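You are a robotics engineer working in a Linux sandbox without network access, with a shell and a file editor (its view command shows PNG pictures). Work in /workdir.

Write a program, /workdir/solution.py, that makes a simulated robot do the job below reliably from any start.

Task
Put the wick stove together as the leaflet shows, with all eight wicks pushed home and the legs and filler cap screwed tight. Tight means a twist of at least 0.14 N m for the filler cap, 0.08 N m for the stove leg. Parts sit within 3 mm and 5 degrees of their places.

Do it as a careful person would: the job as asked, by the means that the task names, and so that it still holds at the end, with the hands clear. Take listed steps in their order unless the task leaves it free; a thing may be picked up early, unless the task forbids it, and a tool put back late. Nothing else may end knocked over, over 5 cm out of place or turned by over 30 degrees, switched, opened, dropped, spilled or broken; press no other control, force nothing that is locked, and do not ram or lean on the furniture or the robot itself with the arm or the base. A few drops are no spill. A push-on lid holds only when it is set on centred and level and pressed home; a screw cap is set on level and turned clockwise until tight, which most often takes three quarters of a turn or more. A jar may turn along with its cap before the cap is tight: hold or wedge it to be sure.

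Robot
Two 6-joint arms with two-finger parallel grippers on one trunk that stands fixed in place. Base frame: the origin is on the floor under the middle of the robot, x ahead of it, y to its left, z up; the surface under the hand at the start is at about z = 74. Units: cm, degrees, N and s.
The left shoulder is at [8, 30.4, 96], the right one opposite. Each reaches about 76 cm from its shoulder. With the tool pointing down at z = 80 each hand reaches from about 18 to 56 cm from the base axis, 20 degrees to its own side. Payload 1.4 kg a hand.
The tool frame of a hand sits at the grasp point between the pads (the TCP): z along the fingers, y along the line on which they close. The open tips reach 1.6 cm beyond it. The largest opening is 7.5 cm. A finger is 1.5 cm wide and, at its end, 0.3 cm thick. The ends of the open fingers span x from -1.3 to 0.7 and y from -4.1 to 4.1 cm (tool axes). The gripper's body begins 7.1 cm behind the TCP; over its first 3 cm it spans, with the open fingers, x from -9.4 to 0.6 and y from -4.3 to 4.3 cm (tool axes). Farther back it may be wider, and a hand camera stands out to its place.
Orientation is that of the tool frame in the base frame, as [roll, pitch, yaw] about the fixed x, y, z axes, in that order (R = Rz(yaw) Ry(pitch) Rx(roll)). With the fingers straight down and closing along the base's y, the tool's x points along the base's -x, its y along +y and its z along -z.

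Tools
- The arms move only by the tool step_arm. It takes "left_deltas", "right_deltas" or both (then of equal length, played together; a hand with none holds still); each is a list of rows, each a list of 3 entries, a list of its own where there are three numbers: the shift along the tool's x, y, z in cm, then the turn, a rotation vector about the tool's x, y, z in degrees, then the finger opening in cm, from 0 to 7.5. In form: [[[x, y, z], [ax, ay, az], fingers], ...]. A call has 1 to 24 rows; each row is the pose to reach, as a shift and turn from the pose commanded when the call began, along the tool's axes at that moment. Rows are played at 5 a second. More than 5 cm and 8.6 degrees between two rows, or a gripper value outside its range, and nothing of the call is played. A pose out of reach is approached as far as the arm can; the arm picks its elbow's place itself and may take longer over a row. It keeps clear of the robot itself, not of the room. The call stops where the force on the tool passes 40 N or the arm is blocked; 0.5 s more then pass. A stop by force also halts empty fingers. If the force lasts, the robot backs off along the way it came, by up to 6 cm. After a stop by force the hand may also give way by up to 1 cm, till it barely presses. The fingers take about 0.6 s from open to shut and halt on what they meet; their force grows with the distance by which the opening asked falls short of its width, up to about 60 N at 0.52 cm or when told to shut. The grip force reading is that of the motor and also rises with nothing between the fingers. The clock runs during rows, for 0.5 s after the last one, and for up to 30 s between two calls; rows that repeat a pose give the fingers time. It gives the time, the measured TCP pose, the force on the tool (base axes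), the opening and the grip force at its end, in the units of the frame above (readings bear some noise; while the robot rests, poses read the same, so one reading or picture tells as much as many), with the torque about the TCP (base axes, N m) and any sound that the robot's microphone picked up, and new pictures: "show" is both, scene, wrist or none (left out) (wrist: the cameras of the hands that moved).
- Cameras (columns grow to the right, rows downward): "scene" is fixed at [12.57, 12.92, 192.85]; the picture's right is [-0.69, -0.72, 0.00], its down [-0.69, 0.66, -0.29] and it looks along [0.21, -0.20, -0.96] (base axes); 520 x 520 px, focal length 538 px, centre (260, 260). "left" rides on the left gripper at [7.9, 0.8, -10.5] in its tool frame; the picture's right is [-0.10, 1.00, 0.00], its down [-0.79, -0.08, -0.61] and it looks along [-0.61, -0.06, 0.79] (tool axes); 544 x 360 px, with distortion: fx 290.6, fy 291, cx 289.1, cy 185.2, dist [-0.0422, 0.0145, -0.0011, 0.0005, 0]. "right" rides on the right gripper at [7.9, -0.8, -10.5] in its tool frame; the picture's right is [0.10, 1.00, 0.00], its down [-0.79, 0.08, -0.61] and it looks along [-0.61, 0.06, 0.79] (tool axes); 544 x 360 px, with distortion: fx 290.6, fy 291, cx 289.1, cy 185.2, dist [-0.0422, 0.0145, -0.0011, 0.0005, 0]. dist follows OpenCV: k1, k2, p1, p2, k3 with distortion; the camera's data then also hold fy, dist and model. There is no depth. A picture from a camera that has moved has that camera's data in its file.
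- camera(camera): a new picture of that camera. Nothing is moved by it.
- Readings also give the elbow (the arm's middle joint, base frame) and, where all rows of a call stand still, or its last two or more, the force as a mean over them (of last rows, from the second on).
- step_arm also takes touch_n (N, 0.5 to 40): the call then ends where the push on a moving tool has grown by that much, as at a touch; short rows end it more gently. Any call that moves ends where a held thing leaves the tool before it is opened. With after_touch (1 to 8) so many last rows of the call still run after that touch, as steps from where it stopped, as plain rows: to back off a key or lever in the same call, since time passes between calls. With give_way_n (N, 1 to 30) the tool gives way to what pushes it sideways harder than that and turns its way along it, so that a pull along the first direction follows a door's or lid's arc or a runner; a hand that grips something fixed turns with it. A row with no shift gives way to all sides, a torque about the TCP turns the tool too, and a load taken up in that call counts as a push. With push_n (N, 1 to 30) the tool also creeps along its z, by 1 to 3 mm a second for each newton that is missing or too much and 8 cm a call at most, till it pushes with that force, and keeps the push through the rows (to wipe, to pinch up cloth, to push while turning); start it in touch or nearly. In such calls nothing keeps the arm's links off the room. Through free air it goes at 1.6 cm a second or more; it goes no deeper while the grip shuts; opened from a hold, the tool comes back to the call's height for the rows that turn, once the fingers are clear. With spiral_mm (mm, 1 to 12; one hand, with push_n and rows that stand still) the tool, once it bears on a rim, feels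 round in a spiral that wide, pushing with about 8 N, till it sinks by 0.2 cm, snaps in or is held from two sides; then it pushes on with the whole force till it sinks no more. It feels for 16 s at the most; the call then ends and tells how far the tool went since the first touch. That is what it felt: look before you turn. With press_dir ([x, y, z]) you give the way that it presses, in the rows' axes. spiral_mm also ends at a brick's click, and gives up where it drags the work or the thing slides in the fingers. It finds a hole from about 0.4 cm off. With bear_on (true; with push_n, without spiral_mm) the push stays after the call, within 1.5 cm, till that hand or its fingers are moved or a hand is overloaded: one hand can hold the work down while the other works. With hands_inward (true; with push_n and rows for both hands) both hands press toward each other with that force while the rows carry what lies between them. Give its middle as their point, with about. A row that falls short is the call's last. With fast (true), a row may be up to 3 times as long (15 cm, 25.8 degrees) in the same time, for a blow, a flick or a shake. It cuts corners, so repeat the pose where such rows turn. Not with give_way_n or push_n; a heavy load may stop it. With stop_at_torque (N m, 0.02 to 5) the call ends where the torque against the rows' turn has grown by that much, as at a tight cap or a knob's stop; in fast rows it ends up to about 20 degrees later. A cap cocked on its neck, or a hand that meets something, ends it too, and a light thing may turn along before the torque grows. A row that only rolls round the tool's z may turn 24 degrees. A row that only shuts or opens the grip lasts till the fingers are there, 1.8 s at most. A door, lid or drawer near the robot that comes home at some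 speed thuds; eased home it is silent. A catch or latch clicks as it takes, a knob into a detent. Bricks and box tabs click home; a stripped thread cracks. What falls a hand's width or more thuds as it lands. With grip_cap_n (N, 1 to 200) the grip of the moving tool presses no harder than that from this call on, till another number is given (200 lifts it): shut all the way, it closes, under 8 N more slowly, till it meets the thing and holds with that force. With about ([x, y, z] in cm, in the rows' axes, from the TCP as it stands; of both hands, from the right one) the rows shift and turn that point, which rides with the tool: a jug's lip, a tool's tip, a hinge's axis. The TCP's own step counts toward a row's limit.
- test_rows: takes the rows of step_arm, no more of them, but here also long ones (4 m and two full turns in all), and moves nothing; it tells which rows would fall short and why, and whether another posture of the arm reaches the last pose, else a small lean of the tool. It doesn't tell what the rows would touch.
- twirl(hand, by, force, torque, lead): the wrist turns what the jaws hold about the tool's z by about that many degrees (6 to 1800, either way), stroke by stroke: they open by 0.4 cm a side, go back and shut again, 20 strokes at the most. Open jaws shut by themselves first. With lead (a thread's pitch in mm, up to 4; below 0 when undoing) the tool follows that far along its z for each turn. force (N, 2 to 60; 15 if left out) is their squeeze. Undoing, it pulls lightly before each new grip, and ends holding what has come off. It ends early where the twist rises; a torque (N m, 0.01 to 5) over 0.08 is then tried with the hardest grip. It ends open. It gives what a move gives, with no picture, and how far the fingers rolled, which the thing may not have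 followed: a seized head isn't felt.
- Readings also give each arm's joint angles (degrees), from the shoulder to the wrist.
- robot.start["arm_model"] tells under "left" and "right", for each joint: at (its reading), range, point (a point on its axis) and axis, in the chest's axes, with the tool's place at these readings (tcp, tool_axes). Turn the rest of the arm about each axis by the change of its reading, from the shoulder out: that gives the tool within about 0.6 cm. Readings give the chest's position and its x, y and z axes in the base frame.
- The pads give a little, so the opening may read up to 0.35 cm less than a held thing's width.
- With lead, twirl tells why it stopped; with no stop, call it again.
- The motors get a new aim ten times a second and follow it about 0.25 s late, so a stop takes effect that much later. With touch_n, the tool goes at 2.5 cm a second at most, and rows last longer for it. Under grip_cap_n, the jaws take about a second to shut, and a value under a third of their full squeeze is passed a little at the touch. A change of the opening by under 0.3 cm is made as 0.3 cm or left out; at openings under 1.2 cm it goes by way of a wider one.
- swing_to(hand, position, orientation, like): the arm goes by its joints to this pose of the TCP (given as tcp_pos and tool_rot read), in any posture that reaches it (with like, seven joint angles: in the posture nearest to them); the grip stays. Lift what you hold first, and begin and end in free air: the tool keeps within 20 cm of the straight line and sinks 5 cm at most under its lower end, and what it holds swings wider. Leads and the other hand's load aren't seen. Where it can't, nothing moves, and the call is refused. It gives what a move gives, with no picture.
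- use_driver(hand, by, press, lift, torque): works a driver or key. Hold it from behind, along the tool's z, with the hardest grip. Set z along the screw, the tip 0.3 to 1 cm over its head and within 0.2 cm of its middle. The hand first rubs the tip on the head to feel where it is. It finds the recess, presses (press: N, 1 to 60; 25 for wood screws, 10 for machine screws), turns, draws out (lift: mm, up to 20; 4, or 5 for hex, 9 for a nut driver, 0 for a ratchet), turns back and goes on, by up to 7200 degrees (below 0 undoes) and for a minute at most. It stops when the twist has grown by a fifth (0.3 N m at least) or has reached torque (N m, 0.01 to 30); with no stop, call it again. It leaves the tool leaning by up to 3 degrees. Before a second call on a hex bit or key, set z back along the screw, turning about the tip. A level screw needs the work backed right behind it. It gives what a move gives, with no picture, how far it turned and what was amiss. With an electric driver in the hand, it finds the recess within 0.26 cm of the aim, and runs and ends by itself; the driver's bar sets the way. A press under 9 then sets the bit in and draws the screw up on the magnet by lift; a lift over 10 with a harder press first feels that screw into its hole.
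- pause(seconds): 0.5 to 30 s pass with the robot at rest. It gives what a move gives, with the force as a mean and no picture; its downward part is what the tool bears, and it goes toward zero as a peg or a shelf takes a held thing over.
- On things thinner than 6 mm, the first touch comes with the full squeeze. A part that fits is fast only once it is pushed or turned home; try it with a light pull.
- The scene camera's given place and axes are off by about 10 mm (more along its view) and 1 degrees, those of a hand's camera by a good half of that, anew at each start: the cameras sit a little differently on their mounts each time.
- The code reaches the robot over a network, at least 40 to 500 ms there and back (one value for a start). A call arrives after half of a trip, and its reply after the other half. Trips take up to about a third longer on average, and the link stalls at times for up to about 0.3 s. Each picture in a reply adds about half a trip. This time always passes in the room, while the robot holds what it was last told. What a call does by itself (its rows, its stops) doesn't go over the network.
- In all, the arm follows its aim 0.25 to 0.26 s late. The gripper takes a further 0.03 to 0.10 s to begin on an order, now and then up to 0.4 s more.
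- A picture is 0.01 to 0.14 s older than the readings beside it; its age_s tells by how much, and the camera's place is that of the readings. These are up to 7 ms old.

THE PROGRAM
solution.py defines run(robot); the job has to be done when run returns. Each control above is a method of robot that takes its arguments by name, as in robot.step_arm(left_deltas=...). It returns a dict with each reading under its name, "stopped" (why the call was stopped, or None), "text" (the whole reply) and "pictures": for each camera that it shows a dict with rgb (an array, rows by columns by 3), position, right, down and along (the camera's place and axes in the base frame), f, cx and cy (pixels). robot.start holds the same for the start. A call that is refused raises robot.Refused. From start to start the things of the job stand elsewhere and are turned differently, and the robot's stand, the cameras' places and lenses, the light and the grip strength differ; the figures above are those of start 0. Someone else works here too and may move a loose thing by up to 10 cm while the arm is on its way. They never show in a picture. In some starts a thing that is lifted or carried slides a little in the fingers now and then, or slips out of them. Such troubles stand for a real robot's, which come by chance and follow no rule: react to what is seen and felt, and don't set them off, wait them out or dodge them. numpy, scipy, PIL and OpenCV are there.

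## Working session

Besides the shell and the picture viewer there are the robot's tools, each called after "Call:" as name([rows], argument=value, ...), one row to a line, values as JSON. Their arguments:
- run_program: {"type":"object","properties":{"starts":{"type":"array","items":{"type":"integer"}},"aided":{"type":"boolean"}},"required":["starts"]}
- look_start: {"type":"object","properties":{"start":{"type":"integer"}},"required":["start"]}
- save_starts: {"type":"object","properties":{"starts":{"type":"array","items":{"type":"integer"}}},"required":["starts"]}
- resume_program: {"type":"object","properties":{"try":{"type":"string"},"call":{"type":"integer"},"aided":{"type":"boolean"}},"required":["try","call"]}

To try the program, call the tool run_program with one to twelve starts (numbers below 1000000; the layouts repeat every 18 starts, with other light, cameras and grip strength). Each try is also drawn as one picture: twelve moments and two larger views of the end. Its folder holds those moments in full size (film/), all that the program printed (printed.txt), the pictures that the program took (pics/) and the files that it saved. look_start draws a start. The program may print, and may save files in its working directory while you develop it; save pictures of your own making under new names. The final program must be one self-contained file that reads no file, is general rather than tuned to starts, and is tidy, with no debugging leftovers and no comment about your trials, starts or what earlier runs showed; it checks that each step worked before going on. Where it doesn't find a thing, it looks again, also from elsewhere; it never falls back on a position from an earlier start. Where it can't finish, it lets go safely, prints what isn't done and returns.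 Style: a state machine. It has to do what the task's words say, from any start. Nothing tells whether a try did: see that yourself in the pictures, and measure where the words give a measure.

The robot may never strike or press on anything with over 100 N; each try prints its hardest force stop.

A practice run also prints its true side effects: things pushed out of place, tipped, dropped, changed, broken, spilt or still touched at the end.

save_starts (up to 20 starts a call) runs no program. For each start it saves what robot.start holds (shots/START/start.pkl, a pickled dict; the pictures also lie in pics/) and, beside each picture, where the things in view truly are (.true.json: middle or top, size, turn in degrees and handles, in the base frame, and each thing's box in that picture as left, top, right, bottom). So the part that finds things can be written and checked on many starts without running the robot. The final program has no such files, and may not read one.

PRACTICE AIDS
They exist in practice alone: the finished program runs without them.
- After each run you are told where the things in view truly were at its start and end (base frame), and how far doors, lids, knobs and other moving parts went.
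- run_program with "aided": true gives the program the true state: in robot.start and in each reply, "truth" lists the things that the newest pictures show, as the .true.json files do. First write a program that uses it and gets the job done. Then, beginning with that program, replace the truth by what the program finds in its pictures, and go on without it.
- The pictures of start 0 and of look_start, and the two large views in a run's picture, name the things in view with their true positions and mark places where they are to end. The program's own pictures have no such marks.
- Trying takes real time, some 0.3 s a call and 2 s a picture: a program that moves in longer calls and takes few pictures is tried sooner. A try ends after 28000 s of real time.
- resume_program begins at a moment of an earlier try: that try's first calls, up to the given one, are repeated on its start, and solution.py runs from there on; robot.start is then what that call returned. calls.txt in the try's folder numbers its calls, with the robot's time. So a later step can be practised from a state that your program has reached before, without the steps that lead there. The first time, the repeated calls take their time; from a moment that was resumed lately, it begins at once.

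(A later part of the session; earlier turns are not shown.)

```bash
cd /workdir && cat src/60_assembly.py; cat dev/build.py dev/x4.py dev/hooks.py dev/sum.sh dev/l.sh dev/fits.py
```

```text
# ---------------------------------------------------------------------------------------------
# The assembly, as a state machine
# ---------------------------------------------------------------------------------------------

PATIENCE = 7  # how often things may go wrong on the way to one seat


class Seat:
    """A part's place on the tank, and the way into it as heights above that place.

    stages: just above each tight spot, where the part is lined up. set_on: not yet pushed or screwed.
    """

    def __init__(self, kind, T, stages, set_on=0.0, torque=0.0):
        self.kind, self.T, self.stages, self.set_on, self.torque = kind, T, stages, set_on, torque
        self.entry, self.thing = stages[0] + 1.2, None


def leaflet_seats():
    """All seats, in the order of the leaflet."""
    def at(point, z):
        return pose((point[0], point[1], z))

    return ([Seat(CAP, at(NECK, TANK_TOP), [1.6], 0.48, 0.25)]
            + [Seat(WICK, at(tube, WICK_FOOT), [8.5], 6.5) for tube in TUBES]
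            + [Seat(NARROW, pose(7.5 * UP), [5.5, 3.0]), Seat(SPREADER, pose(13.85 * UP), [1.2]),
               Seat(WIDE, pose(6.45 * UP), [10.6, 4.1]), Seat(CASING, pose(5.55 * UP), [11.4, 1.4])]
            + [Seat(LEG, at(stud, TANK_TOP), [1.7], 0.33, 0.15) for stud in STUDS]
            + [Seat(RING, pose(RING_FOOT * UP), [1.5])]
            + [Seat(REST, raised(slot, RING_FOOT + 0.33), [1.4]) for slot in SLOTS])


class Assembly(Worker):
    """Each state is a method that returns the next state, or raises Trouble."""

    def __init__(self, link):
        super().__init__(link)
        self.seats, self.seat, self.job, self.troubles = leaflet_seats(), None, None, 0

    def open_seats(self):
        return [seat for seat in self.seats if seat.thing is None]

    def goal(self, height=0.0):
        """The pose of the part in hand, a height above its seat."""
        return raised(self.tank.T @ self.job.in_tank, height)

    def start(self):
        self.survey()
        return self.arrange

    def arrange(self):
        self.draw_tank_near()
        return self.choose

    def choose(self):
        """Takes the next seat of the leaflet; of several alike, the farthest."""
        self.job, self.troubles = None, 0
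        if not self.open_seats():
            return self.finish
        alike = [seat for seat in self.open_seats() if seat.kind is self.open_seats()[0].kind]
        source = np.mean([t.place for t in self.loose(alike[0].kind)] or [self.tank.place], 0)
        shoulder = arm_root(self.nearest_hand(source).side)
        self.seat = max(alike, key=lambda seat: norm(apply(self.tank.T, seat.T[:3, 3]) - shoulder))
        return self.fetch

    def fetch(self):
        seat = self.seat
        if not self.loose(seat.kind):
            self.search(seat.kind, self.tank.place)
        things = sorted(self.loose(seat.kind), key=lambda thing: norm(thing.place - self.tank.place))
        things = things[:1 if self.on_stove(things[0]) else 3]
        self.job = self.plan(things, self.tank.T @ seat.T, seat.entry, 120 * bool(seat.torque))
        self.job.in_tank, self.job.depth = inverse(self.tank.T) @ self.job.goal, None
        self.take(self.job)
        return self.carry if self.job.direct else self.stop_over

    def stop_over(self):
        self.put_down(self.job)
        return self.fetch

    def carry(self):
        seat, hand = self.seat, self.job.hand
        tools = [self.goal(height) @ inverse(hand.hold) for height in (seat.stages[-1], seat.entry + 1, 0)]
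        if seat.torque:
            tools += [about(self.goal()[:3, 3], rot_z(a)) @ tools[-1] for a in (-65, -30, 30, 65)]
        hull = apply(self.goal(seat.stages[-1]), seat.kind.hull)
        marks = apply(self.tank.T, [polar(r, a, z) for a in range(0, 360, 60) for r, z in [(7, max(7, seat.T[2, 3]))]])
        self.work_site = np.vstack([hull[::1 + len(hull) // 12], marks]), tools
        self.move(hand, self.goal(seat.entry) @ inverse(hand.hold))
        self.watch(hand)
        return self.insert

    def insert(self):
        """Lines the part up above each tight spot, lets it down, and sees that it has gone in."""
        seat, job, hand = self.seat, self.job, self.job.hand
        for height, lower in zip(seat.stages, [*seat.stages[1:], seat.set_on]):
            tool = raised(self.steer(hand, self.goal(height), 0.2), lower - height)
            if self.lower(hand, tool, 0.3 * (lower == seat.set_on)) > 0.4:
                raise Trouble(f"the {seat.kind.name} does not go in")
        tool, (aside, height, _) = self.pose_to_bring(hand, self.goal(seat.set_on))
        if aside > 0.5 or height > 0.5:
            raise Trouble(f"the {seat.kind.name} has missed its seat")
        job.thing.T, job.depth = tool @ hand.hold, seat.set_on + height
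        return self.fasten if seat.torque else self.press if seat.set_on else self.release

    def press(self):
        self.job.depth = max(0, self.push_home(self.job.hand, self.job.depth))
        return self.release

    def fasten(self):
        self.screw(self.job.hand, self.job.thing, self.job.grip, self.seat.torque)
        self.job.depth = 0
        return self.release

    def release(self):
        job = self.job
        self.let_go(job.hand, job.grip.opening, job.thing.kind.height - job.grip.T[2, 3] + 3.2)
        job.thing.T = self.goal()
        return self.inspect

    def inspect(self):
        """Makes sure that the part sits where it belongs."""
        seat, job, thing = self.seat, self.job, self.job.thing
        self.follow_stove(self.other(job.hand))
        thing.T = self.goal(job.depth)
        seen = self.sight(thing, job.hand)
        if seen is None:
            thing.lost = True
            raise Trouble(f"the {seat.kind.name} is not on its seat")
        aside, height, angle = offset(seat.kind, seen, self.goal())
        if aside > 0.45 or height > 0.3 or angle > 4.5:
            thing.T, job.depth = seen, height if seat.set_on and aside < 0.8 else None
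            raise Trouble(f"the {seat.kind.name} does not sit right")
        thing.T, thing.fitted, seat.thing = self.goal(), True, thing
        return self.choose

    def regrip(self):
        """Takes hold again of a part that is on its seat but not yet home."""
        job = self.job
        job.start = self.goal(job.depth)
        self.grasp(job)
        return self.fasten if self.seat.torque else self.press

    def recover(self):
        """Gets the hands free of what went wrong, finds what was lost, and takes the step up again."""
        job = self.job
        if self.seat is None:
            return self.choose if self.tank and self.boards else self.start
        if job and job.hand.load and not job.direct:
            return self.stop_over
        if job and job.hand.load:
            job.hand.follow([raised(job.hand.tool, max(0, self.goal(self.seat.entry)[2, 3] - job.thing.place[2]))], 1.0)
        elif job:
            self.let_go(job.hand, job.grip.opening, 4.0)
        if job and norm((job.hand.tool[:3, 3] - self.tank.place)[:2]) < 15:
            self.follow_stove(self.other(job.hand))
        if job and job.hand.load:
            return self.carry
        if job and job.depth is not None and self.seat.set_on and not job.thing.lost:
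            return self.regrip
        self.job = None
        for thing in [t for t in self.things if t.lost]:
            self.things.remove(thing)
            self.search(thing.kind, thing.place)
        return self.fetch

    def finish(self):
        for hand in self.hands:
            self.park(hand)

    def work(self, state):
        while state:
            try:
                state = state()
            except Trouble as trouble:
                print(trouble)
                self.troubles += 1
                state = self.recover if self.troubles < PATIENCE else None


def run(robot):
    assembly = Assembly(Link(robot))
    assembly.work(assembly.start)
import sys,glob
# build.py [extra files...] : src/*.py (+ dev/hooks.py + extras) -> solution.py ; KEY=VALUE args are appended
src='\n\n'.join(open(f).read().strip('\n')+'\n' for f in sorted(glob.glob('/workdir/src/*.py')))
files=[a for a in sys.argv[1:] if '=' not in a]
if files: src+=open('/workdir/dev/hooks.py').read()+''.join('\n'+a+'\n' for a in sys.argv[1:] if '=' in a)+''.join('\n'+open('/workdir/dev/'+f).read() for f in files)
compile(src,'solution.py','exec'); open('/workdir/solution.py','w').write(src); print(len(src.splitlines()),'lines')
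# full run with checkpoints and truth notes; RESUME='path' continues from a checkpoint; UNTIL=n stops after n seats
TRUE={'filler cap':'filler cap','wick':'cotton wick','narrow sleeve':'narrow pierced sleeve','flame spreader':'flame spreader','wide sleeve':'wide pierced sleeve','casing':'burner casing','leg':'stove leg','top ring':'top ring','pan rest':'pan rest'}
def true_offset(w):
    L=w.hands[0].link.state.get('truth',[]); tank=[t for t in L if t['name']=='stove tank']
    if not tank or not w.seat: return ''
    F=pose((*tank[0]['centre'][:2],74),rot_z(tank[0]['yaw']+90)); want=w.seat.T[:3,3]+w.seat.kind.height/2*UP
    P=[(apply(inverse(F),t['centre'])-want,t.get('tilt')) for t in L if t['name']==TRUE[w.seat.kind.name]]
    return min(P,key=lambda p:norm(p[0])) if P else ''
def _state(name):
    f=getattr(Assembly,name)
    def g(self):
        if name=='choose':
            checkpoint(self,f'{len(self.seats)-len(self.open_seats())} done')
            if len(self.seats)-len(self.open_seats())>=globals().get('UNTIL',99): return None
        else: note('--',name,self.seat.kind.name if self.seat else '',true_offset(self) if name in('fasten','press','release','recover') else '')
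        try: r=f(self)
        except Trouble as e: note('!! TROUBLE',e); raise
        if name=='inspect': note('   TRUE',true_offset(self))
        if name=='start':
            for t in self.things:
                if t.kind is not WICK: note('THING',t.kind.name,t.middle,round(tilt(t.T)),round(heading(t.T[:3,0])))
        return r
    g.__name__=name; setattr(Assembly,name,g)
for n in [n for n,f in vars(Assembly).items() if callable(f) and f.__code__.co_argcount==1 and n not in('open_seats',)]: _state(n)
_plan=Worker.plan
def _p(self,*a,**k):
    t=time.time(); p=_plan(self,*a,**k); note('   PLAN',p.thing.kind.name,p.thing.place,'%.0fs'%(time.time()-t),p.hand.side,p.grip.pitch,p.grip.width,round(p.price,1),'' if p.direct else p.goal[:3,3]); return p
Worker.plan=_p
_bring=Worker.pose_to_bring
def _b(self,*a):
    r=_bring(self,*a); note('   OFF',np.array(r[1])); return r
Worker.pose_to_bring=_b
_offset=offset
def offset(*a):
    r=_offset(*a)
    if sys._getframe(1).f_code.co_name=='inspect': note('   INSPECT',np.array(r))
    return r
_screw=Worker.screw
def _s(self,*a):
    r=_screw(self,*a); note('   SCREWED',round(r)); return r
Worker.screw=_s
def body(robot):
    link=Link(robot)
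    if 'RESUME' in globals():
        w=restore(RESUME,link); fresh=leaflet_seats()
        for a,b in zip(w.seats,fresh): b.thing=a.thing
        w.seats=fresh; w.work(w.choose)
    else:
        w=Assembly(link); w.seats=[x for x in w.seats if x.kind not in globals().get('SKIP',())]; w.work(w.start)
run=dev_run(body)


# ======================= development hooks =======================
import os, io, pickle, time, sys, traceback
np.set_printoptions(precision=2, suppress=True, linewidth=220)
DEV = dict(n=0, log=None, fits=[], t0=time.time(), calls=[], last=None, pics=0)
def note(*a):
    DEV['log'].write(' '.join(str(x) for x in a) + '\n'); DEV['log'].flush()
_call = Link.call
def _logged(self, control, **k):
    DEV['n'] += 1
    r = _call(self, control, **k)
    side = [s for s in ('left', 'right') if s + '_deltas' in k or k.get('hand') == s]
    if control != 'camera':
        opts = {a: (np.round(b, 2).tolist() if not isinstance(b, (str, bool)) else b) for a, b in k.items() if 'deltas' not in a}
        s = side[0] if side else 'left'
        extra = {a[-25:]: b for a, b in r.items() if not a.startswith(('left', 'right', 'chest')) and a not in ('stopped', 'text', 'clock', 'pictures', 'truth', 'arm_model') and 'so far' not in a}
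        rows = k.get(s + '_deltas')
        J = lambda v, d: ','.join(f'{x:.{d}f}' for x in v)
        note(f"#{DEV['n']} t{r['clock']:.0f} {s[0]}", f"{len(rows)}x {norm(np.array(rows[-1][0])):.1f}cm {norm(np.array(rows[-1][1])):.0f}d" if rows else control, *[f'{a[:6]}={b}' for a, b in opts.items() if a not in ('press_dir', 'hand')], '>', J(r[s + '_tcp_pos'], 2), 'F', J(r[s + '_force'], 0), 'Mz', r[s + '_moment'][2], 'o', r[s + '_opening'], ('STOP ' + r['stopped']) if r['stopped'] else '', extra or '')
    else:
        r['pictures'][k['camera']]['call'] = (DEV['n'], k['camera'], DEV['pics']); DEV['pics'] += 1
    DEV['last'] = r
    return r
Link.call = _logged
_shot_init = Shot.__init__
def _init(self, picture, *a, **k):
    _shot_init(self, picture, *a, **k); self.call = picture.get('call', (0, 'x', -1)); self.dir = os.getcwd()
Shot.__init__ = _init
def _shapes():
    d = {('kind', k.name): k.shape for k in globals().values() if isinstance(k, Kind) and k.shape}
    d.update({('finger', s): f for s, f in FINGER_SHAPES.items()}); d['palm', 0] = PALM
    d.update({('sketch', k.name + str(i)): x.shape for k, L in SKETCHES.items() for i, x in enumerate(L) if x.shape is not k.shape})
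    return d
_match = match
def match(shots, bodies, spread, *a, **k):
    names = {id(v): n for n, v in _shapes().items()}
    pack = lambda B: [(names.get(id(b.shape)), b.T.copy()) for b in B]
    before = pack(bodies); t = time.time()
    out = _match(shots, bodies, spread, *a, **k)
    name = (before[0][0] or ('', '?'))[1]
    c = apply(before[0][1], [0, 0, 0])
    note(f"   fit{len(DEV['fits'])} {name} {[s.call[0] for s in shots]} a={out.agreement:.2f} n={out.points} d={','.join('%.2f' % x for x in apply(out.motion, c) - c)} r={','.join('%.1f' % x for x in to_rotvec(out.motion))}")
    DEV['fits'].append(dict(shots=[(s.call, s.T.copy(), [(names[id(f)], T) for f, T in s.fingers]) for s in shots], before=before, after=pack(bodies), spread=spread, a=a, k={**k, 'others': pack(k.get('others', ()))}, agreement=out.agreement))
    return out
_evidence = Sketch.evidence
def _ev(self, shots, places, hulls):
    t = time.time(); E = _evidence(self, shots, places, hulls); best = E.max(0); out = []
    for k in range(4):
        i = np.unravel_index(best.argmax(), best.shape); out.append(f'{best[i]:.2f}@{places[i][0]:.0f},{places[i][1]:.0f}'); best[norm((places - places[i])[..., :2]) < 3] = 0
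    note('   EV', [k.name for k, L in SKETCHES.items() if self in L][0], len(shots), *out, '%.1fs' % (time.time() - t)); return E
Sketch.evidence = _ev
class _P(pickle.Pickler):
    def persistent_id(self, o):
        if isinstance(o, Kind): return ('kind', o.name)
        if isinstance(o, Link): return ('link',)
        if isinstance(o, Shape): return ('shape', [n for n, v in _shapes().items() if v is o][0])
        if isinstance(o, type) and globals().get(o.__name__) is o: return ('class', o.__name__)
    def reducer_override(self, o):
        if globals().get(type(o).__name__) is type(o): return object.__new__, (type(o),), o.__dict__
        return NotImplemented
def checkpoint(obj, label=''):
    os.makedirs('cp', exist_ok=True)
    with open(f"cp/{DEV['n']}.pkl", 'wb') as f: _P(f).dump(obj)
    note(f"== checkpoint {DEV['n']} {label} real {time.time() - DEV['t0']:.0f}s")
def restore(path, link):
    class U(pickle.Unpickler):
        def persistent_load(self, p):
            if p[0] == 'kind': return [k for k in globals().values() if isinstance(k, Kind) and k.name == p[1]][0]
            if p[0] == 'shape': return _shapes()[p[1]]
            return link if p[0] == 'link' else globals()[p[1]]
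    DEV['n'] = int(os.path.basename(path)[:-4])
    return U(open(path, 'rb')).load()
def truth(link, name): return [t for t in link.state.get('truth', []) if t['name'] == name]
def dev_run(body):
    def run(robot):
        DEV['log'] = open('log.txt', 'w')
        try: body(robot)
        except Exception:
            note(traceback.format_exc()); print(traceback.format_exc()[-150:])
        finally:
            pickle.dump((DEV['fits'], DEV['pics']), open('fits.pkl', 'wb')); note('real %.0f s' % (time.time() - DEV['t0']))
    return run
#!/bin/bash
# sum.sh run(3 digits) [starts] : one line per seat
r=$1; shift; S="$@"; [ -z "$S" ] && S=$(ls -d /workdir/runs/${r}_start* | sed 's/.*start//' | sort -n)
for s in $S; do echo "=== $s"; python3 - /workdir/runs/${r}_start$s/log.txt "${ONLY:-}" <<'PY'
import sys,re
out=[];t='0';t0=0
for l in open(sys.argv[1]):
    l=re.sub(r'\s+',' ',l.replace('array','').strip()); m=re.match(r'#\d+ t(\d+)',l)
    if m:
        t=int(m[1])
        if 'spiral' in l: out.append('spiral')
    elif l.startswith('PLAN'): m=re.match(r'PLAN (.*?) \[(.*?)\] (\d+)s (.)\S+ (\S+) (\S+) (\S+)(.*)',l); out.append(f"{m[1].split()[0]}({','.join('%.0f'%float(x) for x in m[2].split()[:2])}) {m[4]}{m[5]}"+(' via '+m[8] if m[8].strip() else ''))
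    elif l.startswith('INSPECT'): out.append('I'+l[8:].replace('[ ','['))
    elif l.startswith('SCREWED'): out.append(l[8:]+'d')
    elif l.startswith('TRUE (('): out.append('T'+re.sub(r'[()\[\] ]','',l[4:]))
    elif l.startswith('!! TROUBLE'): out.append('!'+l[11:].replace('the ','')+'@'+str(t))
    elif l.startswith(('Traceback','real')) or 'Error' in l: out.append(l[:80])
    elif l.startswith('== check'):
        s=' '.join(out)
        if not sys.argv[2] or '!' in s or 'spiral' in s or 'via' in s: print(f"#{l.split()[2]} {t-t0}s",s[:700])
        out=[];t0=t
print('end t',t,' '.join(out)[:900])
PY
done
#!/bin/bash
# l.sh run regex [n] : compact log from the first line matching regex
W=400 /workdir/dev/log.sh "$1" "$2" | grep -v "fit[0-9]* tank \[.*a=0.[6-9]" | sed 's/STOP stopped in row \([0-9]*\) ([a-z]* hand): \(.\{22\}\).*/STOP \1 \2 /; s/ Mz [-0-9.]*//; s/array//' | cut -c1-${W:-150} | head -${3:-60}
# fits.py run cols scale WxH idx... : draws logged fits -> /tmp/a.png
exec(open('/workdir/dev/lib.py').read())
from show import rundir
def shapes():
    d={('kind',k.name):k.shape for k in globals().values() if isinstance(k,Kind) and k.shape}
    d.update({('finger',s):f for s,f in FINGER_SHAPES.items()}); d['palm',0]=PALM
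    d.update({('sketch',k.name+str(i)):x.shape for k,L in SKETCHES.items() for i,x in enumerate(L) if x.shape is not k.shape}); return d
def picture(run,call):
    F=sorted(glob.glob(rundir(run)+'/pics/*.png'),key=lambda f:int(os.path.basename(f).split('_')[0])); f=F[call[2]-NP[run]][:-4]
    p=json.load(open(f+'.json')); p['rgb']=cv2.imread(f+'.png')[...,::-1]; return p
def unpack(run,F):
    SH=shapes(); B=lambda L:[Body(SH[n],T.copy()) for n,T in L if n in SH]; shots=[]
    for call,T,fing in F['shots']:
        s=Shot(picture(run,call),T,()); s.fingers=[(SH[n],t) for n,t in fing]; s.call=call; shots.append(s)
    return shots,B(F['before']),B(F['after']),B(F['k']['others'])
NP={}
def fits(run):
    F,NP[run]=pickle.load(open(rundir(run)+'/fits.pkl','rb')); return F
if __name__=='__main__':
    run=sys.argv[1]; FS=fits(run); ims=[]; box=tuple(map(int,sys.argv[4].split('x')))
    for a in sys.argv[5:]:
        F=FS[int(a.rstrip('b'))]; shots,b0,b1,oth=unpack(run,F)
        for s in shots: ims.append(draw(s,b0 if a[-1]=='b' else b1,oth,sc=float(sys.argv[3]),box=box,gamma=.8,label=f"{a} #{s.call[0]} {F['agreement']:.2f}"))
    tile(ims,int(sys.argv[2]))
```

```bash
cd /workdir && cat dev/lib.py dev/t_plan.py dev/show.py dev/log.sh; ls runs | tail -22 | tr '\n' ' '; ls runs/022_start0 runs/022_start0/cp; ls shots/0 shots/0/pics; du -sh runs; free -m; nproc
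```

```text
import glob,pickle,sys,os,time,json
for f in sorted(glob.glob('/workdir/src/*.py')): exec(compile(open(f).read(),f,'exec'))
sys.path.insert(0,'/workdir/dev')
from show import load, tile
np.set_printoptions(precision=2,suppress=True,linewidth=200)
def start_of(s): return pickle.load(open(f'/workdir/shots/{s}/start.pkl','rb'))
def read_pose(r,h): return pose(r[h+'_tcp_pos'],Rotation.from_euler('xyz',r[h+'_tool_rot'],degrees=True).as_matrix())
def draw(shot,bodies,others=(),sc=2,box=None,allp=False,label='',gamma=1.0):
    im=cv2.resize((255*(np.clip(shot.rgb,0,255)/255)**gamma).astype(np.uint8),None,fx=sc,fy=sc,interpolation=cv2.INTER_CUBIC)
    P=np.zeros((0,2))
    if bodies:
        if allp:
            X=np.vstack([apply(b.T,b.shape.outline(apply(inverse(b.T),shot.eye))[0]) for b in bodies])
            X=X[cast_all([*bodies,*others,*shot.own_parts()],shot.eye,unit(X-shot.eye))[0]>norm(X-shot.eye)-.06]
        else: X=Edges(shot,bodies,others).X
        P=shot.project(X)
        for u in np.clip(P,-99,9999): cv2.circle(im,tuple(((u+.5)*sc).astype(int)),1,(255,0,255),-1)
    if box is not None:
        if len(box)==2:
            c=(P.min(0)+P.max(0))/2 if len(P) else shot.size/2
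            x0=int(np.clip(c[0]-box[0]/2,0,shot.size[0]-box[0])); y0=int(np.clip(c[1]-box[1]/2,0,shot.size[1]-box[1])); box=(x0,y0,x0+box[0],y0+box[1])
        im=np.ascontiguousarray(im[int(box[1]*sc):int(box[3]*sc),int(box[0]*sc):int(box[2]*sc)])
    cv2.putText(im,str(label),(3,14),0,.5,(255,255,0),1)
    return im
from scipy.spatial import cKDTree
def tune(make,g,free,views,spread,reaches=(4,3,2,2),prior=1.0,verbose=True):
    """views: list of groups; group=(list of (shot,arg,others)), T=shared pose. make(g,arg)->list of (shape,Tlocal)"""
    for reach in reaches:
        n=len(free); H=np.diag(np.r_[np.full(n,1/prior**2),np.tile(1/np.array(spread,float)**2,len(views))]); b=np.zeros(len(H)); allerr=[]
        cache={}
        def mk(i,arg):
            if (i,arg) not in cache: cache[i,arg]=make(g if i<0 else {**g,free[i]:g[free[i]]+.01},arg)
            return cache[i,arg]
        for vi,v in enumerate(views):
            sl=slice(n+6*vi,n+6*vi+6); v.setdefault('x',np.zeros(6)); v.setdefault('T0',v['T'].copy()); b[sl]-=v['x']/np.array(spread,float)**2
            for shot,arg,others in v['shots']:
                B=[Body(s,v['T']@T) for s,T in mk(-1,arg)]; e=Edges(shot,B,others)
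                if v.get('keep'): k=v['keep'](shot.project(e.X)); e.X,e.normals,e.contrast=e.X[k],e.normals[k],e.contrast[k]
                if len(e)<5: continue
                px=shot.project(e.X); found,st=e.search(px,reach); err=((found-px)*e.normals).sum(1)
                w=np.clip((st-2)/10,0,1)/(1+(err/max(.8,reach/4))**2)/max(1,len(e)/60)/.5; allerr.append(np.abs(err[st>5]))
                J=np.zeros((len(e),len(H))); F=v['T']; P=apply(inverse(F),e.X)
                pull=np.stack([((shot.project(e.X+.01*a)-px)*e.normals).sum(1)/.01 for a in F[:3,:3].T],1); J[:,sl]=np.c_[pull,np.radians(np.cross(P,pull))]
                for i in range(n):
                    O=[(F@T,*s.outline(apply(inverse(F@T),shot.eye))) for s,T in mk(i,arg)]
                    X=np.vstack([apply(T,p) for T,p,_ in O]); D=np.vstack([d@T[:3,:3].T for T,_,d in O]); dd,j=cKDTree(X).query(e.X)
                    J[:,i]=np.where(dd<.025,((shot.project(X[j])-px)*e.normals).sum(1)/.01,0)
                H+=J.T@(J*w[:,None]); b+=J.T@(w*err)
        x=np.linalg.solve(H,b)
        for i,k in enumerate(free): g[k]=float(g[k]+x[i])
        for vi,v in enumerate(views): d=x[n+6*vi:n+6*vi+6]; v['x']+=d; v['T']=v['T']@pose(d[:3],from_rotvec(d[3:]))
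        if verbose: print(reach,'med %.2f'%np.median(np.concatenate(allerr)),{k:round(g[k],2) for k in free})
    return g
class FakeLink:
    def __init__(s,r): s.state=r
def truth_of(r,name): return [t for t in r['truth'] if t['name']==name]
def calibrated(L,T0,start,tags=('tank','cal')):
    """hands calibrated from the tank views of a log; returns shot(i)"""
    link=FakeLink(start); H={h:Hand(link,h) for h in ('left','right')}; sight=[]
    def shot(i):
        t,c,r=L[i][:3]; link.state=r; h=H[c]; tool=h.tool
        return Shot(r['pictures'][c],tool@h.mount,gripper_bodies(tool,h.opening))
    for h in H.values():
        idx=[i for i,(t,c,r) in enumerate(L) if c==h.side and t in tags]
        op=[i for i,(t,c,r) in enumerate(L) if c==h.side and r[c+'_opening']>7.4]
        if op: h.find_mount([shot(i) for i in op[:4]])
        for i in idx:
            s=shot(i); b=Body(TANK.shape,T0.copy()); F=match([s],[b],[1,1,1,3,3,3],.75,6,pose(b.place+8*UP),jump=40,reaches=(8,5,3.5,2.5,2,2))
            if F.agreement>.7: sight.append((h,h.read,inverse(s.T)@b.T))
    T=calibrate(list(H.values()),sight,T0); print('tank moved',(inverse(T0)@T)[:3,3],to_rotvec(inverse(T0)@T),len(sight))
    return shot,T@inverse(T0),H
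exec(open('/workdir/dev/surv.py').read())
NAMES={'narrow pierced sleeve':NARROW,'flame spreader':SPREADER,'wide pierced sleeve':WIDE,'burner casing':CASING,'pan rest':REST}
K={k.name:k for k in globals().values() if isinstance(k,Kind)}
def layout(s):
    S=surv(s); w=Assembly(FL(S['start'])); w.things=[Thing(K[n],T) for n,T in pickle.load(open(f'/workdir/dev/lay{s}.pkl','rb'))]
    w.tank=w.things[0]; w.tank.fitted=True; w.boards=w.things[1:3]
    tt=[t for t in S['all'] if t['name']=='stove tank'][0]; M=w.tank.T@inverse(pose((*tt['centre'][:2],74),rot_z(tt['yaw']+90)))
    for t in S['all']:
        if t['name'] in NAMES:
            k=NAMES[t['name']]; c=apply(M,t['centre']); L=[x for x in w.things if x.kind is k]
            if min([norm(x.middle-c) for x in L],default=99)>2:
                if len(L)==COUNTS[k]: w.things.remove(L[-1])
                R=rot_z(t['yaw'])@(rot_x(90) if t['tilt']>60 else np.eye(3)); w.things.append(Thing(k,pose(c,R)@pose(-k.height/2*UP)))
    for t in w.loose(REST):
        if abs(wrap(tilt(t.T),90))<4:
            k=2 if tilt(t.T)<45 else 1; t.T=about(t.middle,turn_onto(t.T[:3,k]*np.sign(t.T[2,k]),UP))@t.T; t.T=raised(t.T,w.level(t.middle)-apply(t.T,REST.hull)[:,2].min())
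    if w.missing(CAP): w.things.append(Thing(CAP,pose((22,47,74))))
    return w
if __name__=='__main__':
  for s in map(int,sys.argv[1:]):
    w=layout(s); out=[]; t0=time.time(); w.tank.T[0,3]=min(w.tank.T[0,3],47 if w.tank.T[0,3]>50 else 99)
    while w.open_seats():
        w.choose(); seat=w.seat
        if not w.loose(seat.kind): seat.thing=1; continue
        txt=seat.kind.name.split()[-1][:3]+':'
        for hop in range(4):
            things=sorted(w.loose(seat.kind),key=lambda t:norm(t.place-w.tank.place))[:3]; thing=things[0]
            try: p=w.plan(things,w.tank.T@seat.T,seat.entry,120*bool(seat.torque))
            except Trouble: txt+=f'NONE{thing.place[:2].round().astype(int)}t{tilt(thing.T):.0f}'; break
            thing=p.thing; thing.T=p.goal; sw=''
            if p.direct and seat.torque: lo,hi=w.swing(p.hand,thing,p.goal@p.grip.T,p.goal[:3,3],p.grip.opening,65,5); sw=f'/{hi-lo}'
            txt+=f"{p.hand.side[0]}{p.grip.pitch}{'e' if p.grip.width==4.4 else ''}{sw}{'*%d'%p.grip.skew if p.grip in seat.kind.rough_grips else ''}"+(f'({p.price:.0f})' if p.price>12 else '')
            if p.direct: break
            txt+=f">{'F' if p.goal[2,3]>85 else 'T'}{'l' if tilt(p.goal)>45 else ''}>"
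        if seat.kind in (CAP,REST) or p.price>12 or 'NONE' in txt or '>' in txt: out.append(txt)
        thing.T=w.tank.T@seat.T; thing.fitted=True; seat.thing=thing
    print(s,w.tank.place[:2].round(),' '.join(out).replace('wic:',''),'%.0fs'%(time.time()-t0),flush=True)
import sys,pickle,numpy as np,cv2,glob
# usage: show.py run[_start] cols scale idx[:x0,y0,x1,y1]...
def rundir(run):
    run=str(run); a,*b=run.split('_')
    return sorted(glob.glob(f'/workdir/runs/{int(a):03d}_start{b[0] if b else "*"}'))[0]
def load(run): return pickle.load(open(rundir(run)+'/log.pkl','rb'))
def tile(ims,cols,out='/tmp/a.png'):
    w=max(i.shape[1] for i in ims);h=max(i.shape[0] for i in ims)
    M=np.zeros((h*((len(ims)+cols-1)//cols),w*cols,3),np.uint8)
    for k,i in enumerate(ims): M[(k//cols)*h:(k//cols)*h+i.shape[0],(k%cols)*w:(k%cols)*w+i.shape[1]]=i
    cv2.imwrite(out,M[...,::-1])
if __name__=='__main__':
    L=load(sys.argv[1]); cols=int(sys.argv[2]); sc=float(sys.argv[3]); ims=[]
    for a in sys.argv[4:]:
        k,*box=a.split(':'); t,c,r=L[int(k)][:3]; im=r['pictures'][c]['rgb']
        if box: x0,y0,x1,y1=map(int,box[0].split(',')); im=im[y0:y1,x0:x1]
        im=cv2.resize(np.ascontiguousarray(im),None,fx=sc,fy=sc,interpolation=cv2.INTER_CUBIC)
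        cv2.putText(im,f'{k} {t}',(3,14),0,.5,(255,255,0),1); ims.append(im)
    tile(ims,cols)
#!/bin/bash
# log.sh run[_start] [from-line-regex]
d=$(python3 -c "import sys; sys.path.insert(0,'/workdir/dev'); from show import rundir; print(rundir('$1'))")
if [ -z "$2" ]; then cat $d/log.txt; else sed -n "/$2/,\$p" $d/log.txt; fi | cut -c1-${W:-230}
017_start13 017_start14 017_start15 017_start16 017_start17 017_start9 018_start7 019_start0 019_start11 019_start6 020_start0 020_start18 020_start36 020_start54 021_start0 021_start1 021_start5 021_start6 022_start0 022_start1 022_start5 022_start6 runs/022_start0:
calls.txt
cp
film.png
fits.pkl
log.txt
printed.txt
solution.py

runs/022_start0/cp:
101.pkl
1017.pkl
1080.pkl
1113.pkl
211.pkl
558.pkl
56.pkl
shots/0:
pics
start.pkl

shots/0/pics:
000_left.json
000_left.png
000_left.true.json
000_right.json
000_right.png
000_right.true.json
000_scene.json
000_scene.png
000_scene.true.json
286M	runs
               total        used        free      shared  buff/cache   available
Mem:            3984         220        3851          13          73        3764
Swap:              0           0           0
2
```

```bash
cd /workdir && dev/sum.sh 022; dev/sum.sh 021; dev/sum.sh 020
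```

```text
=== 0
#56 95s 
#101 106s casing(54,-41) r30 I[0.04 0.03 0.79] T0.,-0.1,-0.1,0
#211 208s leg(25,38) l30 spiral !leg does not go in@261 1107d I[0.25 -0.22 0.59]
#558 599s leg(25,26) l20 !leg does not come tight@973 61d I[0.16 0.13 0.61]
#1017 738s leg(25,32) l10 !leg does not come tight@1708 66d I[0.15 0.16 0.97]
#1080 102s top(43,28) l10 !top ring has missed its seat@1797 I[0.15 -0.25 0.48] T0.1,0.01,-0.32,0
#1113 60s pan(32,-45) r40 I[0.04 -0.07 0.61] T-23.09,-31.39,-18.96,0
end t 1908 !no hand can bring pan rest to its place@1908 !no hand can bring pan rest to its place@1908 !no hand can bring pan rest to its place@1908 !no hand can bring pan rest to its place@1908 !no hand can bring pan rest to its place@1908 !no hand can bring pan rest to its place@1908 !no hand can bring pan rest to its place@1908 real 2942 s
=== 1
#56 83s 
#102 99s casing(62,-37) r50 I[0.21 -0.13 1.65] T0.,0.,-0.1,0
end t 452 leg(39,38) l40 spiral !leg is not seen in fingers@244 !leg has missed its seat@282 !leg has missed its seat@320 !leg has missed its seat@352 !leg has missed its seat@387 !leg has missed its seat@419 !leg has missed its seat@452 real 793 s
=== 5
#57 89s 
#106 109s casing(57,-23) r60 I[0.16 -0.08 1.73] T0.01,0.1,-0.1,0
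end t 411 leg(33,43) l20 spiral !leg does not go in@289 !leg is not seen in fingers@326 !leg is not seen in fingers@342 !leg is not seen in fingers@371 !left arm was held up@376 !left hand has no free way@384 !left hand has no free way@411 real 707 s
=== 6
#56 96s 
#102 113s casing(62,-34) r50 I[0.17 -0.12 1.78] T0.01,0.1,-0.1,0
end t 384 leg(35,40) l30 spiral !leg does not go in@287 !leg is not seen in fingers@300 !leg is not seen in fingers@310 !leg is not seen in fingers@321 !leg is not seen in fingers@357 !leg is not seen in fingers@373 !leg is not seen in fingers@384 real 680 s
=== 0
#56 96s 
#79 66s narrow(24,-1) l10 I[0.28 -0.02 2.4 ] T0.,0.,0.,0
#104 43s flame(36,-24) r20 I[0.1 0.16 0.87] T0.,-0.1,0.,0
#134 53s wide(48,-20) r30 I[0.1 -0.06 1. ] T0.1,0.,-0.,0
#170 58s casing(55,-40) r30 I[0.2 0.01 0.43] T0.1,0.,-0.1,0
end t 434 leg(25,38) l30 !fingers lost leg@401 leg(52,2) l40 !left arm was held up@422 !left hand has no free way@427 !left hand has no free way@428 !left hand has no free way@430 !left hand has no free way@432 !left hand has no free way@434 real 658 s
=== 1
#56 85s 
#120 134s narrow(44,-11) l30 I[0.36 -0. 3. ] !narrow sleeve does not sit right@152 narrow(48,7) l20 spiral !narrow sleeve does not go in@194 I[0.25 -0.05 2.13] T0.,0.,0.,0
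#148 45s flame(44,-20) l50 I[0.17 0.18 1.83] T0.1,-0.01,0.,0
#185 57s wide(55,-13) r40 I[0.04 -0.1 0.65] T0.1,-0.01,-0.,0
#222 55s casing(62,-37) r50 I[0.02 0. 0.25] T0.1,-0.01,-0.1,0
#398 246s leg(39,38) l40 !leg does not go in@434 !leg does not go in@456 !leg does not go in@480 !leg does not go in@507 spiral I[0.12 -0.26 0.39]
end t 799 leg(39,44) l20 I[0.26 -0.48 1.49] !leg does not sit right@740 leg(44,1) l20 !stove is not where it was@766 !stove is not where it was@773 !stove is not where it was@780 !stove is not where it was@786 !stove is not where it was@793 !stove is not where it was@799 real 1410 s
=== 5
#57 89s 
#84 73s narrow(37,3) l10 I[0.21 -0.03 2.17] T-0.,0.,0.,0
#111 47s flame(40,-10) l20 I[0.14 0.16 0.59] T0.11,0.09,0.,0
#146 57s wide(51,-8) l40 I[0.12 -0.1 0.22] T-0.,0.,-0.,0
#185 60s casing(57,-23) r60 I[0.14 -0.05 0.56] T-0.1,0.01,-0.1,0
#256 128s leg(33,43) l20 I[0.16 -0.12 1.87]
end t 620 leg(33,55) l10 I[0.55 -0.03 3.51] !leg does not sit right@581 leg(33,49) l10 !left hand has no free way@608 !left hand has no free way@610 !left hand has no free way@613 !left hand has no free way@615 !left hand has no free way@618 !left hand has no free way@620 real 943 s
=== 6
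#56 94s 
#85 81s narrow(54,-7) l40 I[0.2 -0.02 1.68] T0.1,-0.01,0.,0
#139 89s flame(45,-19) l50 I[0.4 -0.03 0.82] !flame spreader does not sit right@223 flame(46,9) l10 I[0.1 0.14 1.34] T-0.09,0.11,0.,0
#223 139s wide(56,-18) r40 I[0.31 -0.1 1.18] !wide sleeve does not sit right@336 wide(46,9) l20 !left hand has no free way@357 I[0.17 -0.13 0.98] T0.11,0.09,-0.,0
#259 66s casing(63,-34) r50 I[0.09 0.01 0.9 ] T0.01,0.1,-0.1,0
end t 740 leg(36,40) l30 !leg does not go in@524 !leg does not go in@549 !leg does not go in@574 !leg does not go in@599 !leg does not go in@626 !fingers lost leg@653 leg(35,45) l30 spiral !leg does not go in@740 real 1155 s
=== 0
#56 94s 
#97 99s wick(26,-13) r30 T0.06,-0.07,7.3,0 T0.06,-0.07,3.6,0 T0.05,0.03,0.8,1 T0.05,0.03,0.8,0 T0.05,0.03,0.8,0 T0.05,0.03,0.8,0 T0.05,0.03,0.8,0 T0.05,0.03,0.8,0 Iwick [0.05 0.2 0.35] T0.05,0.03,0.8,0
#137 68s wick(26,-17) r30 T1.87,-1.79,0.8,0 T1.87,-1.79,0.8,0 T0.01,0.04,0.8,0 T0.01,0.04,0.8,0 T0.01,0.04,0.8,0 T0.01,0.04,0.8,0 T0.01,0.04,0.8,0 T0.01,-0.06,0.8,0 Iwick [0.11 0.7 2.16] T0.01,-0.06,0.8,0
end t 261 real 408 s
=== 18
#56 79s 
#91 77s wick(26,-14) r30 T0.06,-0.07,7.1,0 T0.06,-0.07,3.9,0 T0.05,0.03,0.8,0 T0.05,0.03,0.8,0 T0.05,0.03,0.8,0 T0.05,0.03,0.8,0 T0.05,0.03,0.8,1 Iwick [0.21 0.79 1.66] T0.05,0.03,0.8,0
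#129 52s wick(26,-17) r30 !right arm was held up@162 wick(26,-17) r30 T1.87,-1.79,0.8,0 T1.87,-1.79,0.8,0 T0.01,-0.06,0.8,0 T0.11,0.05,0.8,0 T0.11,0.05,0.8,0 T0.11,0.05,0.8,0 T0.01,-0.06,0.8,0 Iwick [0.03 0.19 0.1 ] T0.11,0.05,0.8,0
end t 208 real 353 s
=== 36
#56 77s 
#116 91s wick(26,-13) r30 T0.06,-0.07,7.1,0 T0.06,-0.07,5.2,0 T0.06,-0.07,3.5,0 T0.05,0.03,1.7,1 T0.06,-0.07,0.8,1 T0.05,0.03,0.8,0 T0.05,0.03,0.8,0 T0.05,0.03,0.8,0 Iwick [0.01 0.71 0.34] T0.05,0.03,0.8,0
#174 62s wick(27,-17) r30 T1.87,-1.79,0.8,0 T1.87,-1.79,0.8,0 T1.87,-1.79,0.8,0 T0.01,-0.06,2.2,0 T0.01,-0.06,0.8,0 T0.11,-0.05,0.8,0 T0.11,-0.05,0.8,0 T0.11,0.05,0.8,0 Iwick [0.06 0.05 0.39] T0.11,-0.05,0.8,0
end t 230 real 376 s
=== 54
#57 76s 
#98 72s wick(26,-14) r30 T-0.04,-0.08,7.3,0 T-0.04,-0.08,5.8,0 T0.05,0.03,4.6,0 T0.06,-0.07,3.4,0 T0.06,-0.07,2.2,0 T0.05,0.03,1.,0 T0.06,-0.07,0.8,1 T0.05,0.03,0.8,0 T0.05,0.03,0.8,0 T0.05,0.03,0.8,0 Iwick [0.04 0.22 0.17] T0.05,0.03,0.8,0
#140 43s wick(26,-17) r30 T1.87,-1.79,0.8,0 T1.87,-1.79,0.8,0 T1.87,-1.79,0.8,0 T1.87,-1.79,0.8,0 T0.01,-0.06,2.3,0 T0.01,-0.06,1.1,0 T0.01,-0.06,0.8,0 T0.11,0.05,0.8,0 T0.11,0.05,0.8,0 T0.01,0.04,0.8,0 Iwick [0.15 0.62 1.14] T0.01,0.04,0.8,1
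end t 191 real 337 s
```

```bash
cd /workdir && grep -n "stop_a" runs/022_start0/log.txt | sed 's/STOP stopped in row \([0-9]*\) ([a-z]* hand): \(.\{42\}\).*/STOP \1 \2/' | cut -c1-170 | sed -n '1,62p'
```

```text
228:#155 t309 l 8x 1.4cm 55d stop_a=0.3 > 51.31,2.01,92.36 F -13,3,-6 Mz 0.05 o 1.46  
232:#159 t316 l 8x 2.4cm 110d fast=True stop_a=0.15 > 51.34,2.30,92.60 F -12,4,-0 Mz 0.09 o 1.46  
236:#163 t324 l 8x 2.4cm 110d fast=True stop_a=0.15 > 51.35,2.24,92.59 F -13,5,-0 Mz 0.08 o 1.48  
240:#167 t332 l 8x 2.4cm 110d fast=True stop_a=0.15 > 51.36,2.28,92.66 F -12,5,-1 Mz 0.06 o 1.46  
244:#171 t339 l 8x 2.4cm 110d fast=True stop_a=0.15 > 51.40,2.26,92.60 F -13,4,0 Mz 0.08 o 1.47  
248:#175 t346 l 8x 2.4cm 110d fast=True stop_a=0.15 > 51.40,2.32,92.71 F -12,5,0 Mz 0.08 o 1.48  
252:#179 t353 l 8x 2.4cm 110d fast=True stop_a=0.15 > 51.47,2.28,92.64 F -13,4,0 Mz 0.08 o 1.46  
256:#183 t361 l 8x 2.4cm 110d fast=True stop_a=0.15 > 51.46,2.31,92.63 F -12,3,-0 Mz 0.04 o 1.46  
260:#187 t370 l 15x 2.4cm 110d fast=False stop_a=0.15 > 51.45,2.22,92.62 F -12,5,-0 Mz 0.05 o 1.48  
264:#191 t380 l 15x 2.4cm 110d fast=False stop_a=0.15 > 51.51,2.31,92.53 F -13,5,-0 Mz 0.03 o 1.46  
268:#195 t388 l 15x 2.4cm 110d fast=False stop_a=0.15 > 50.36,1.54,92.80 F -4,2,-0 Mz -0.02 o 1.47 STOP 6 the torque grew by the amount asked; the c
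272:#199 t394 l 19x 1.7cm 72d fast=False stop_a=0.3 > 50.84,1.65,92.54 F 1,-0,0 Mz -0.05 o 1.46 STOP 8 the torque grew by the amount asked; the c
276:#203 t399 l 12x 1.2cm 47d fast=False stop_a=0.3 > 50.77,1.89,92.35 F 4,-3,2 Mz -0.07 o 1.46 STOP 3 the torque grew by the amount asked; the c
321:#231 t452 l 9x 0.1cm 65d stop_a=0.3 > 37.88,-5.17,92.41 F -3,5,1 Mz 0.11 o 1.47  
325:#235 t460 l 8x 0.8cm 130d fast=True stop_a=0.15 > 37.87,-4.79,92.68 F -4,7,1 Mz 0.09 o 1.48  
329:#239 t466 l 8x 0.8cm 130d fast=True stop_a=0.15 > 37.82,-4.88,92.72 F 1,2,0 Mz 0.08 o 1.48  
333:#243 t474 l 8x 0.8cm 130d fast=True stop_a=0.15 > 37.80,-4.99,92.68 F -3,6,1 Mz 0.04 o 1.48  
337:#247 t481 l 8x 0.8cm 130d fast=True stop_a=0.15 > 37.79,-4.93,92.81 F 9,-6,6 Mz 0.07 o 1.48  
341:#251 t488 l 8x 0.8cm 130d fast=True stop_a=0.15 > 37.79,-4.98,92.75 F -3,4,-0 Mz 0.08 o 1.47  
345:#255 t495 l 8x 0.8cm 130d fast=True stop_a=0.15 > 37.79,-4.93,92.64 F -3,6,0 Mz 0.08 o 1.47  
349:#259 t505 l 19x 0.8cm 130d fast=False stop_a=0.15 > 37.80,-5.04,92.64 F -5,6,0 Mz 0.05 o 1.47  
353:#263 t515 l 19x 0.8cm 130d fast=False stop_a=0.15 > 37.70,-4.93,92.75 F 3,-2,2 Mz -0.07 o 1.48 STOP 18 the torque grew by the amount asked; the c
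357:#267 t523 l 12x 0.3cm 40d fast=False stop_a=0.3 > 37.59,-4.94,92.65 F 1,0,0 Mz -0.03 o 1.46 STOP 6 the torque grew by the amount asked; the c
361:#271 t529 l 12x 0.3cm 40d fast=False stop_a=0.3 > 37.52,-4.81,92.59 F 6,-4,4 Mz -0.11 o 1.46 STOP 6 the torque grew by the amount asked; the c
365:#275 t536 l 12x 0.3cm 40d fast=False stop_a=0.3 > 37.59,-4.99,92.69 F 3,-3,2 Mz -0.05 o 1.46 STOP 6 the torque grew by the amount asked; the c
369:#279 t543 l 12x 0.3cm 40d fast=False stop_a=0.3 > 37.53,-4.92,92.66 F 4,-2,2 Mz -0.12 o 1.46 STOP 6 the torque grew by the amount asked; the c
373:#283 t549 l 12x 0.3cm 40d fast=False stop_a=0.3 > 37.53,-4.73,92.56 F 2,-1,2 Mz -0.06 o 1.46 STOP 6 the torque grew by the amount asked; the c
377:#287 t556 l 12x 0.3cm 40d fast=False stop_a=0.3 > 37.51,-4.82,92.57 F 1,0,-0 Mz -0.03 o 1.46 STOP 6 the torque grew by the amount asked; the c
381:#291 t562 l 12x 0.3cm 40d fast=False stop_a=0.3 > 37.56,-4.91,92.66 F 3,-1,3 Mz -0.04 o 1.46 STOP 6 the torque grew by the amount asked; the c
385:#295 t569 l 12x 0.3cm 40d fast=False stop_a=0.3 > 37.50,-4.88,92.62 F 4,-2,3 Mz -0.04 o 1.46 STOP 6 the torque grew by the amount asked; the c
389:#299 t576 l 12x 0.3cm 40d fast=False stop_a=0.3 > 37.53,-4.91,92.63 F 3,-3,3 Mz -0.08 o 1.46 STOP 6 the torque grew by the amount asked; the c
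393:#303 t582 l 12x 0.3cm 40d fast=False stop_a=0.3 > 37.50,-4.88,92.60 F 5,-3,3 Mz -0.12 o 1.46 STOP 6 the torque grew by the amount asked; the c
397:#307 t589 l 12x 0.3cm 40d fast=False stop_a=0.3 > 37.53,-5.06,92.77 F -2,4,-0 Mz -0.05 o 1.46 STOP 6 the torque grew by the amount asked; the c
401:#311 t597 l 12x 0.3cm 40d fast=False stop_a=0.3 > 37.54,-5.08,92.71 F -3,4,0 Mz -0.03 o 1.45 STOP 6 the torque grew by the amount asked; the c
405:#315 t604 l 12x 0.3cm 40d fast=False stop_a=0.3 > 37.46,-4.85,92.59 F 1,0,-0 Mz 0.03 o 1.46 STOP 6 the torque grew by the amount asked; the c
409:#319 t610 l 12x 0.3cm 40d fast=False stop_a=0.3 > 37.47,-4.91,92.63 F 6,-3,3 Mz -0.06 o 1.46 STOP 6 the torque grew by the amount asked; the c
413:#323 t618 l 12x 0.3cm 40d fast=False stop_a=0.3 > 37.46,-4.90,92.63 F 0,1,-1 Mz -0.02 o 1.46 STOP 6 the torque grew by the amount asked; the c
417:#327 t624 l 12x 0.3cm 40d fast=False stop_a=0.3 > 37.46,-4.86,92.61 F 3,-3,2 Mz -0.04 o 1.46 STOP 6 the torque grew by the amount asked; the c
421:#331 t631 l 12x 0.3cm 40d fast=False stop_a=0.3 > 37.46,-4.93,92.65 F 4,-2,3 Mz -0.03 o 1.46 STOP 6 the torque grew by the amount asked; the c
425:#335 t638 l 12x 0.3cm 40d fast=False stop_a=0.3 > 37.46,-4.90,92.61 F 2,-2,4 Mz -0.09 o 1.46 STOP 6 the torque grew by the amount asked; the c
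429:#339 t644 l 12x 0.3cm 40d fast=False stop_a=0.3 > 37.47,-4.97,92.64 F 3,-2,2 Mz -0.06 o 1.46 STOP 6 the torque grew by the amount asked; the c
433:#343 t652 l 12x 0.3cm 40d fast=False stop_a=0.3 > 37.51,-4.97,92.68 F 2,-3,2 Mz -0.12 o 1.46 STOP 6 the torque grew by the amount asked; the c
437:#347 t658 l 12x 0.3cm 40d fast=False stop_a=0.3 > 37.46,-4.86,92.63 F 3,-2,2 Mz -0.06 o 1.46 STOP 6 the torque grew by the amount asked; the c
441:#351 t665 l 12x 0.3cm 40d fast=False stop_a=0.3 > 37.44,-4.86,92.60 F 5,-4,4 Mz 0.0 o 1.46 STOP 6 the torque grew by the amount asked; the c
445:#355 t672 l 12x 0.3cm 40d fast=False stop_a=0.3 > 37.44,-4.92,92.65 F 4,-4,3 Mz -0.09 o 1.46 STOP 6 the torque grew by the amount asked; the c
449:#359 t679 l 12x 0.3cm 40d fast=False stop_a=0.3 > 37.46,-4.86,92.59 F 0,1,-0 Mz -0.06 o 1.46 STOP 7 the torque grew by the amount asked; the c
453:#363 t685 l 12x 0.3cm 40d fast=False stop_a=0.3 > 37.44,-4.90,92.62 F 4,-4,2 Mz -0.06 o 1.46 STOP 6 the torque grew by the amount asked; the c
457:#367 t692 l 12x 0.3cm 40d fast=False stop_a=0.3 > 37.48,-4.88,92.63 F -1,1,0 Mz -0.06 o 1.46 STOP 6 the torque grew by the amount asked; the c
461:#371 t699 l 12x 0.3cm 40d fast=False stop_a=0.3 > 37.48,-5.04,92.65 F 0,1,0 Mz -0.04 o 1.45 STOP 6 the torque grew by the amount asked; the c
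465:#375 t706 l 12x 0.3cm 40d fast=False stop_a=0.3 > 37.46,-4.83,92.60 F 5,-3,2 Mz -0.05 o 1.46 STOP 7 the torque grew by the amount asked; the c
469:#379 t712 l 12x 0.3cm 40d fast=False stop_a=0.3 > 37.44,-4.94,92.64 F -3,3,1 Mz -0.01 o 1.46 STOP 6 the torque grew by the amount asked; the c
473:#383 t719 l 12x 0.3cm 40d fast=False stop_a=0.3 > 37.45,-4.95,92.67 F 3,-2,2 Mz -0.05 o 1.46 STOP 6 the torque grew by the amount asked; the c
477:#387 t726 l 12x 0.3cm 40d fast=False stop_a=0.3 > 37.47,-4.97,92.67 F 3,-2,2 Mz -0.06 o 1.46 STOP 6 the torque grew by the amount asked; the c
481:#391 t732 l 12x 0.3cm 40d fast=False stop_a=0.3 > 37.43,-4.90,92.62 F -1,3,0 Mz -0.02 o 1.46 STOP 6 the torque grew by the amount asked; the c
485:#395 t738 l 12x 0.3cm 40d fast=False stop_a=0.3 > 37.49,-5.07,92.73 F 3,-3,3 Mz -0.09 o 1.46 STOP 7 the torque grew by the amount asked; the c
489:#399 t746 l 12x 0.3cm 40d fast=False stop_a=0.3 > 37.47,-4.95,92.66 F 4,-4,4 Mz -0.12 o 1.46 STOP 6 the torque grew by the amount asked; the c
493:#403 t753 l 12x 0.3cm 40d fast=False stop_a=0.3 > 37.39,-4.82,92.59 F 0,-1,1 Mz -0.03 o 1.46 STOP 7 the torque grew by the amount asked; the c
497:#407 t761 l 12x 0.3cm 40d fast=False stop_a=0.3 > 37.45,-4.94,92.64 F -1,3,0 Mz -0.07 o 1.46 STOP 6 the torque grew by the amount asked; the c
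501:#411 t767 l 12x 0.3cm 40d fast=False stop_a=0.3 > 37.48,-4.96,92.69 F 4,-3,3 Mz -0.09 o 1.46 STOP 6 the torque grew by the amount asked; the c
505:#415 t775 l 12x 0.3cm 40d fast=False stop_a=0.3 > 37.42,-4.86,92.62 F 4,-4,2 Mz -0.06 o 1.46 STOP 6 the torque grew by the amount asked; the c
509:#419 t782 l 12x 0.3cm 40d fast=False stop_a=0.3 > 37.43,-4.85,92.60 F 4,-3,3 Mz -0.05 o 1.46 STOP 6 the torque grew by the amount asked; the c
513:#423 t789 l 12x 0.3cm 40d fast=False stop_a=0.3 > 37.44,-4.94,92.65 F 5,-3,2 Mz -0.06 o 1.46 STOP 6 the torque grew by the amount asked; the c
```

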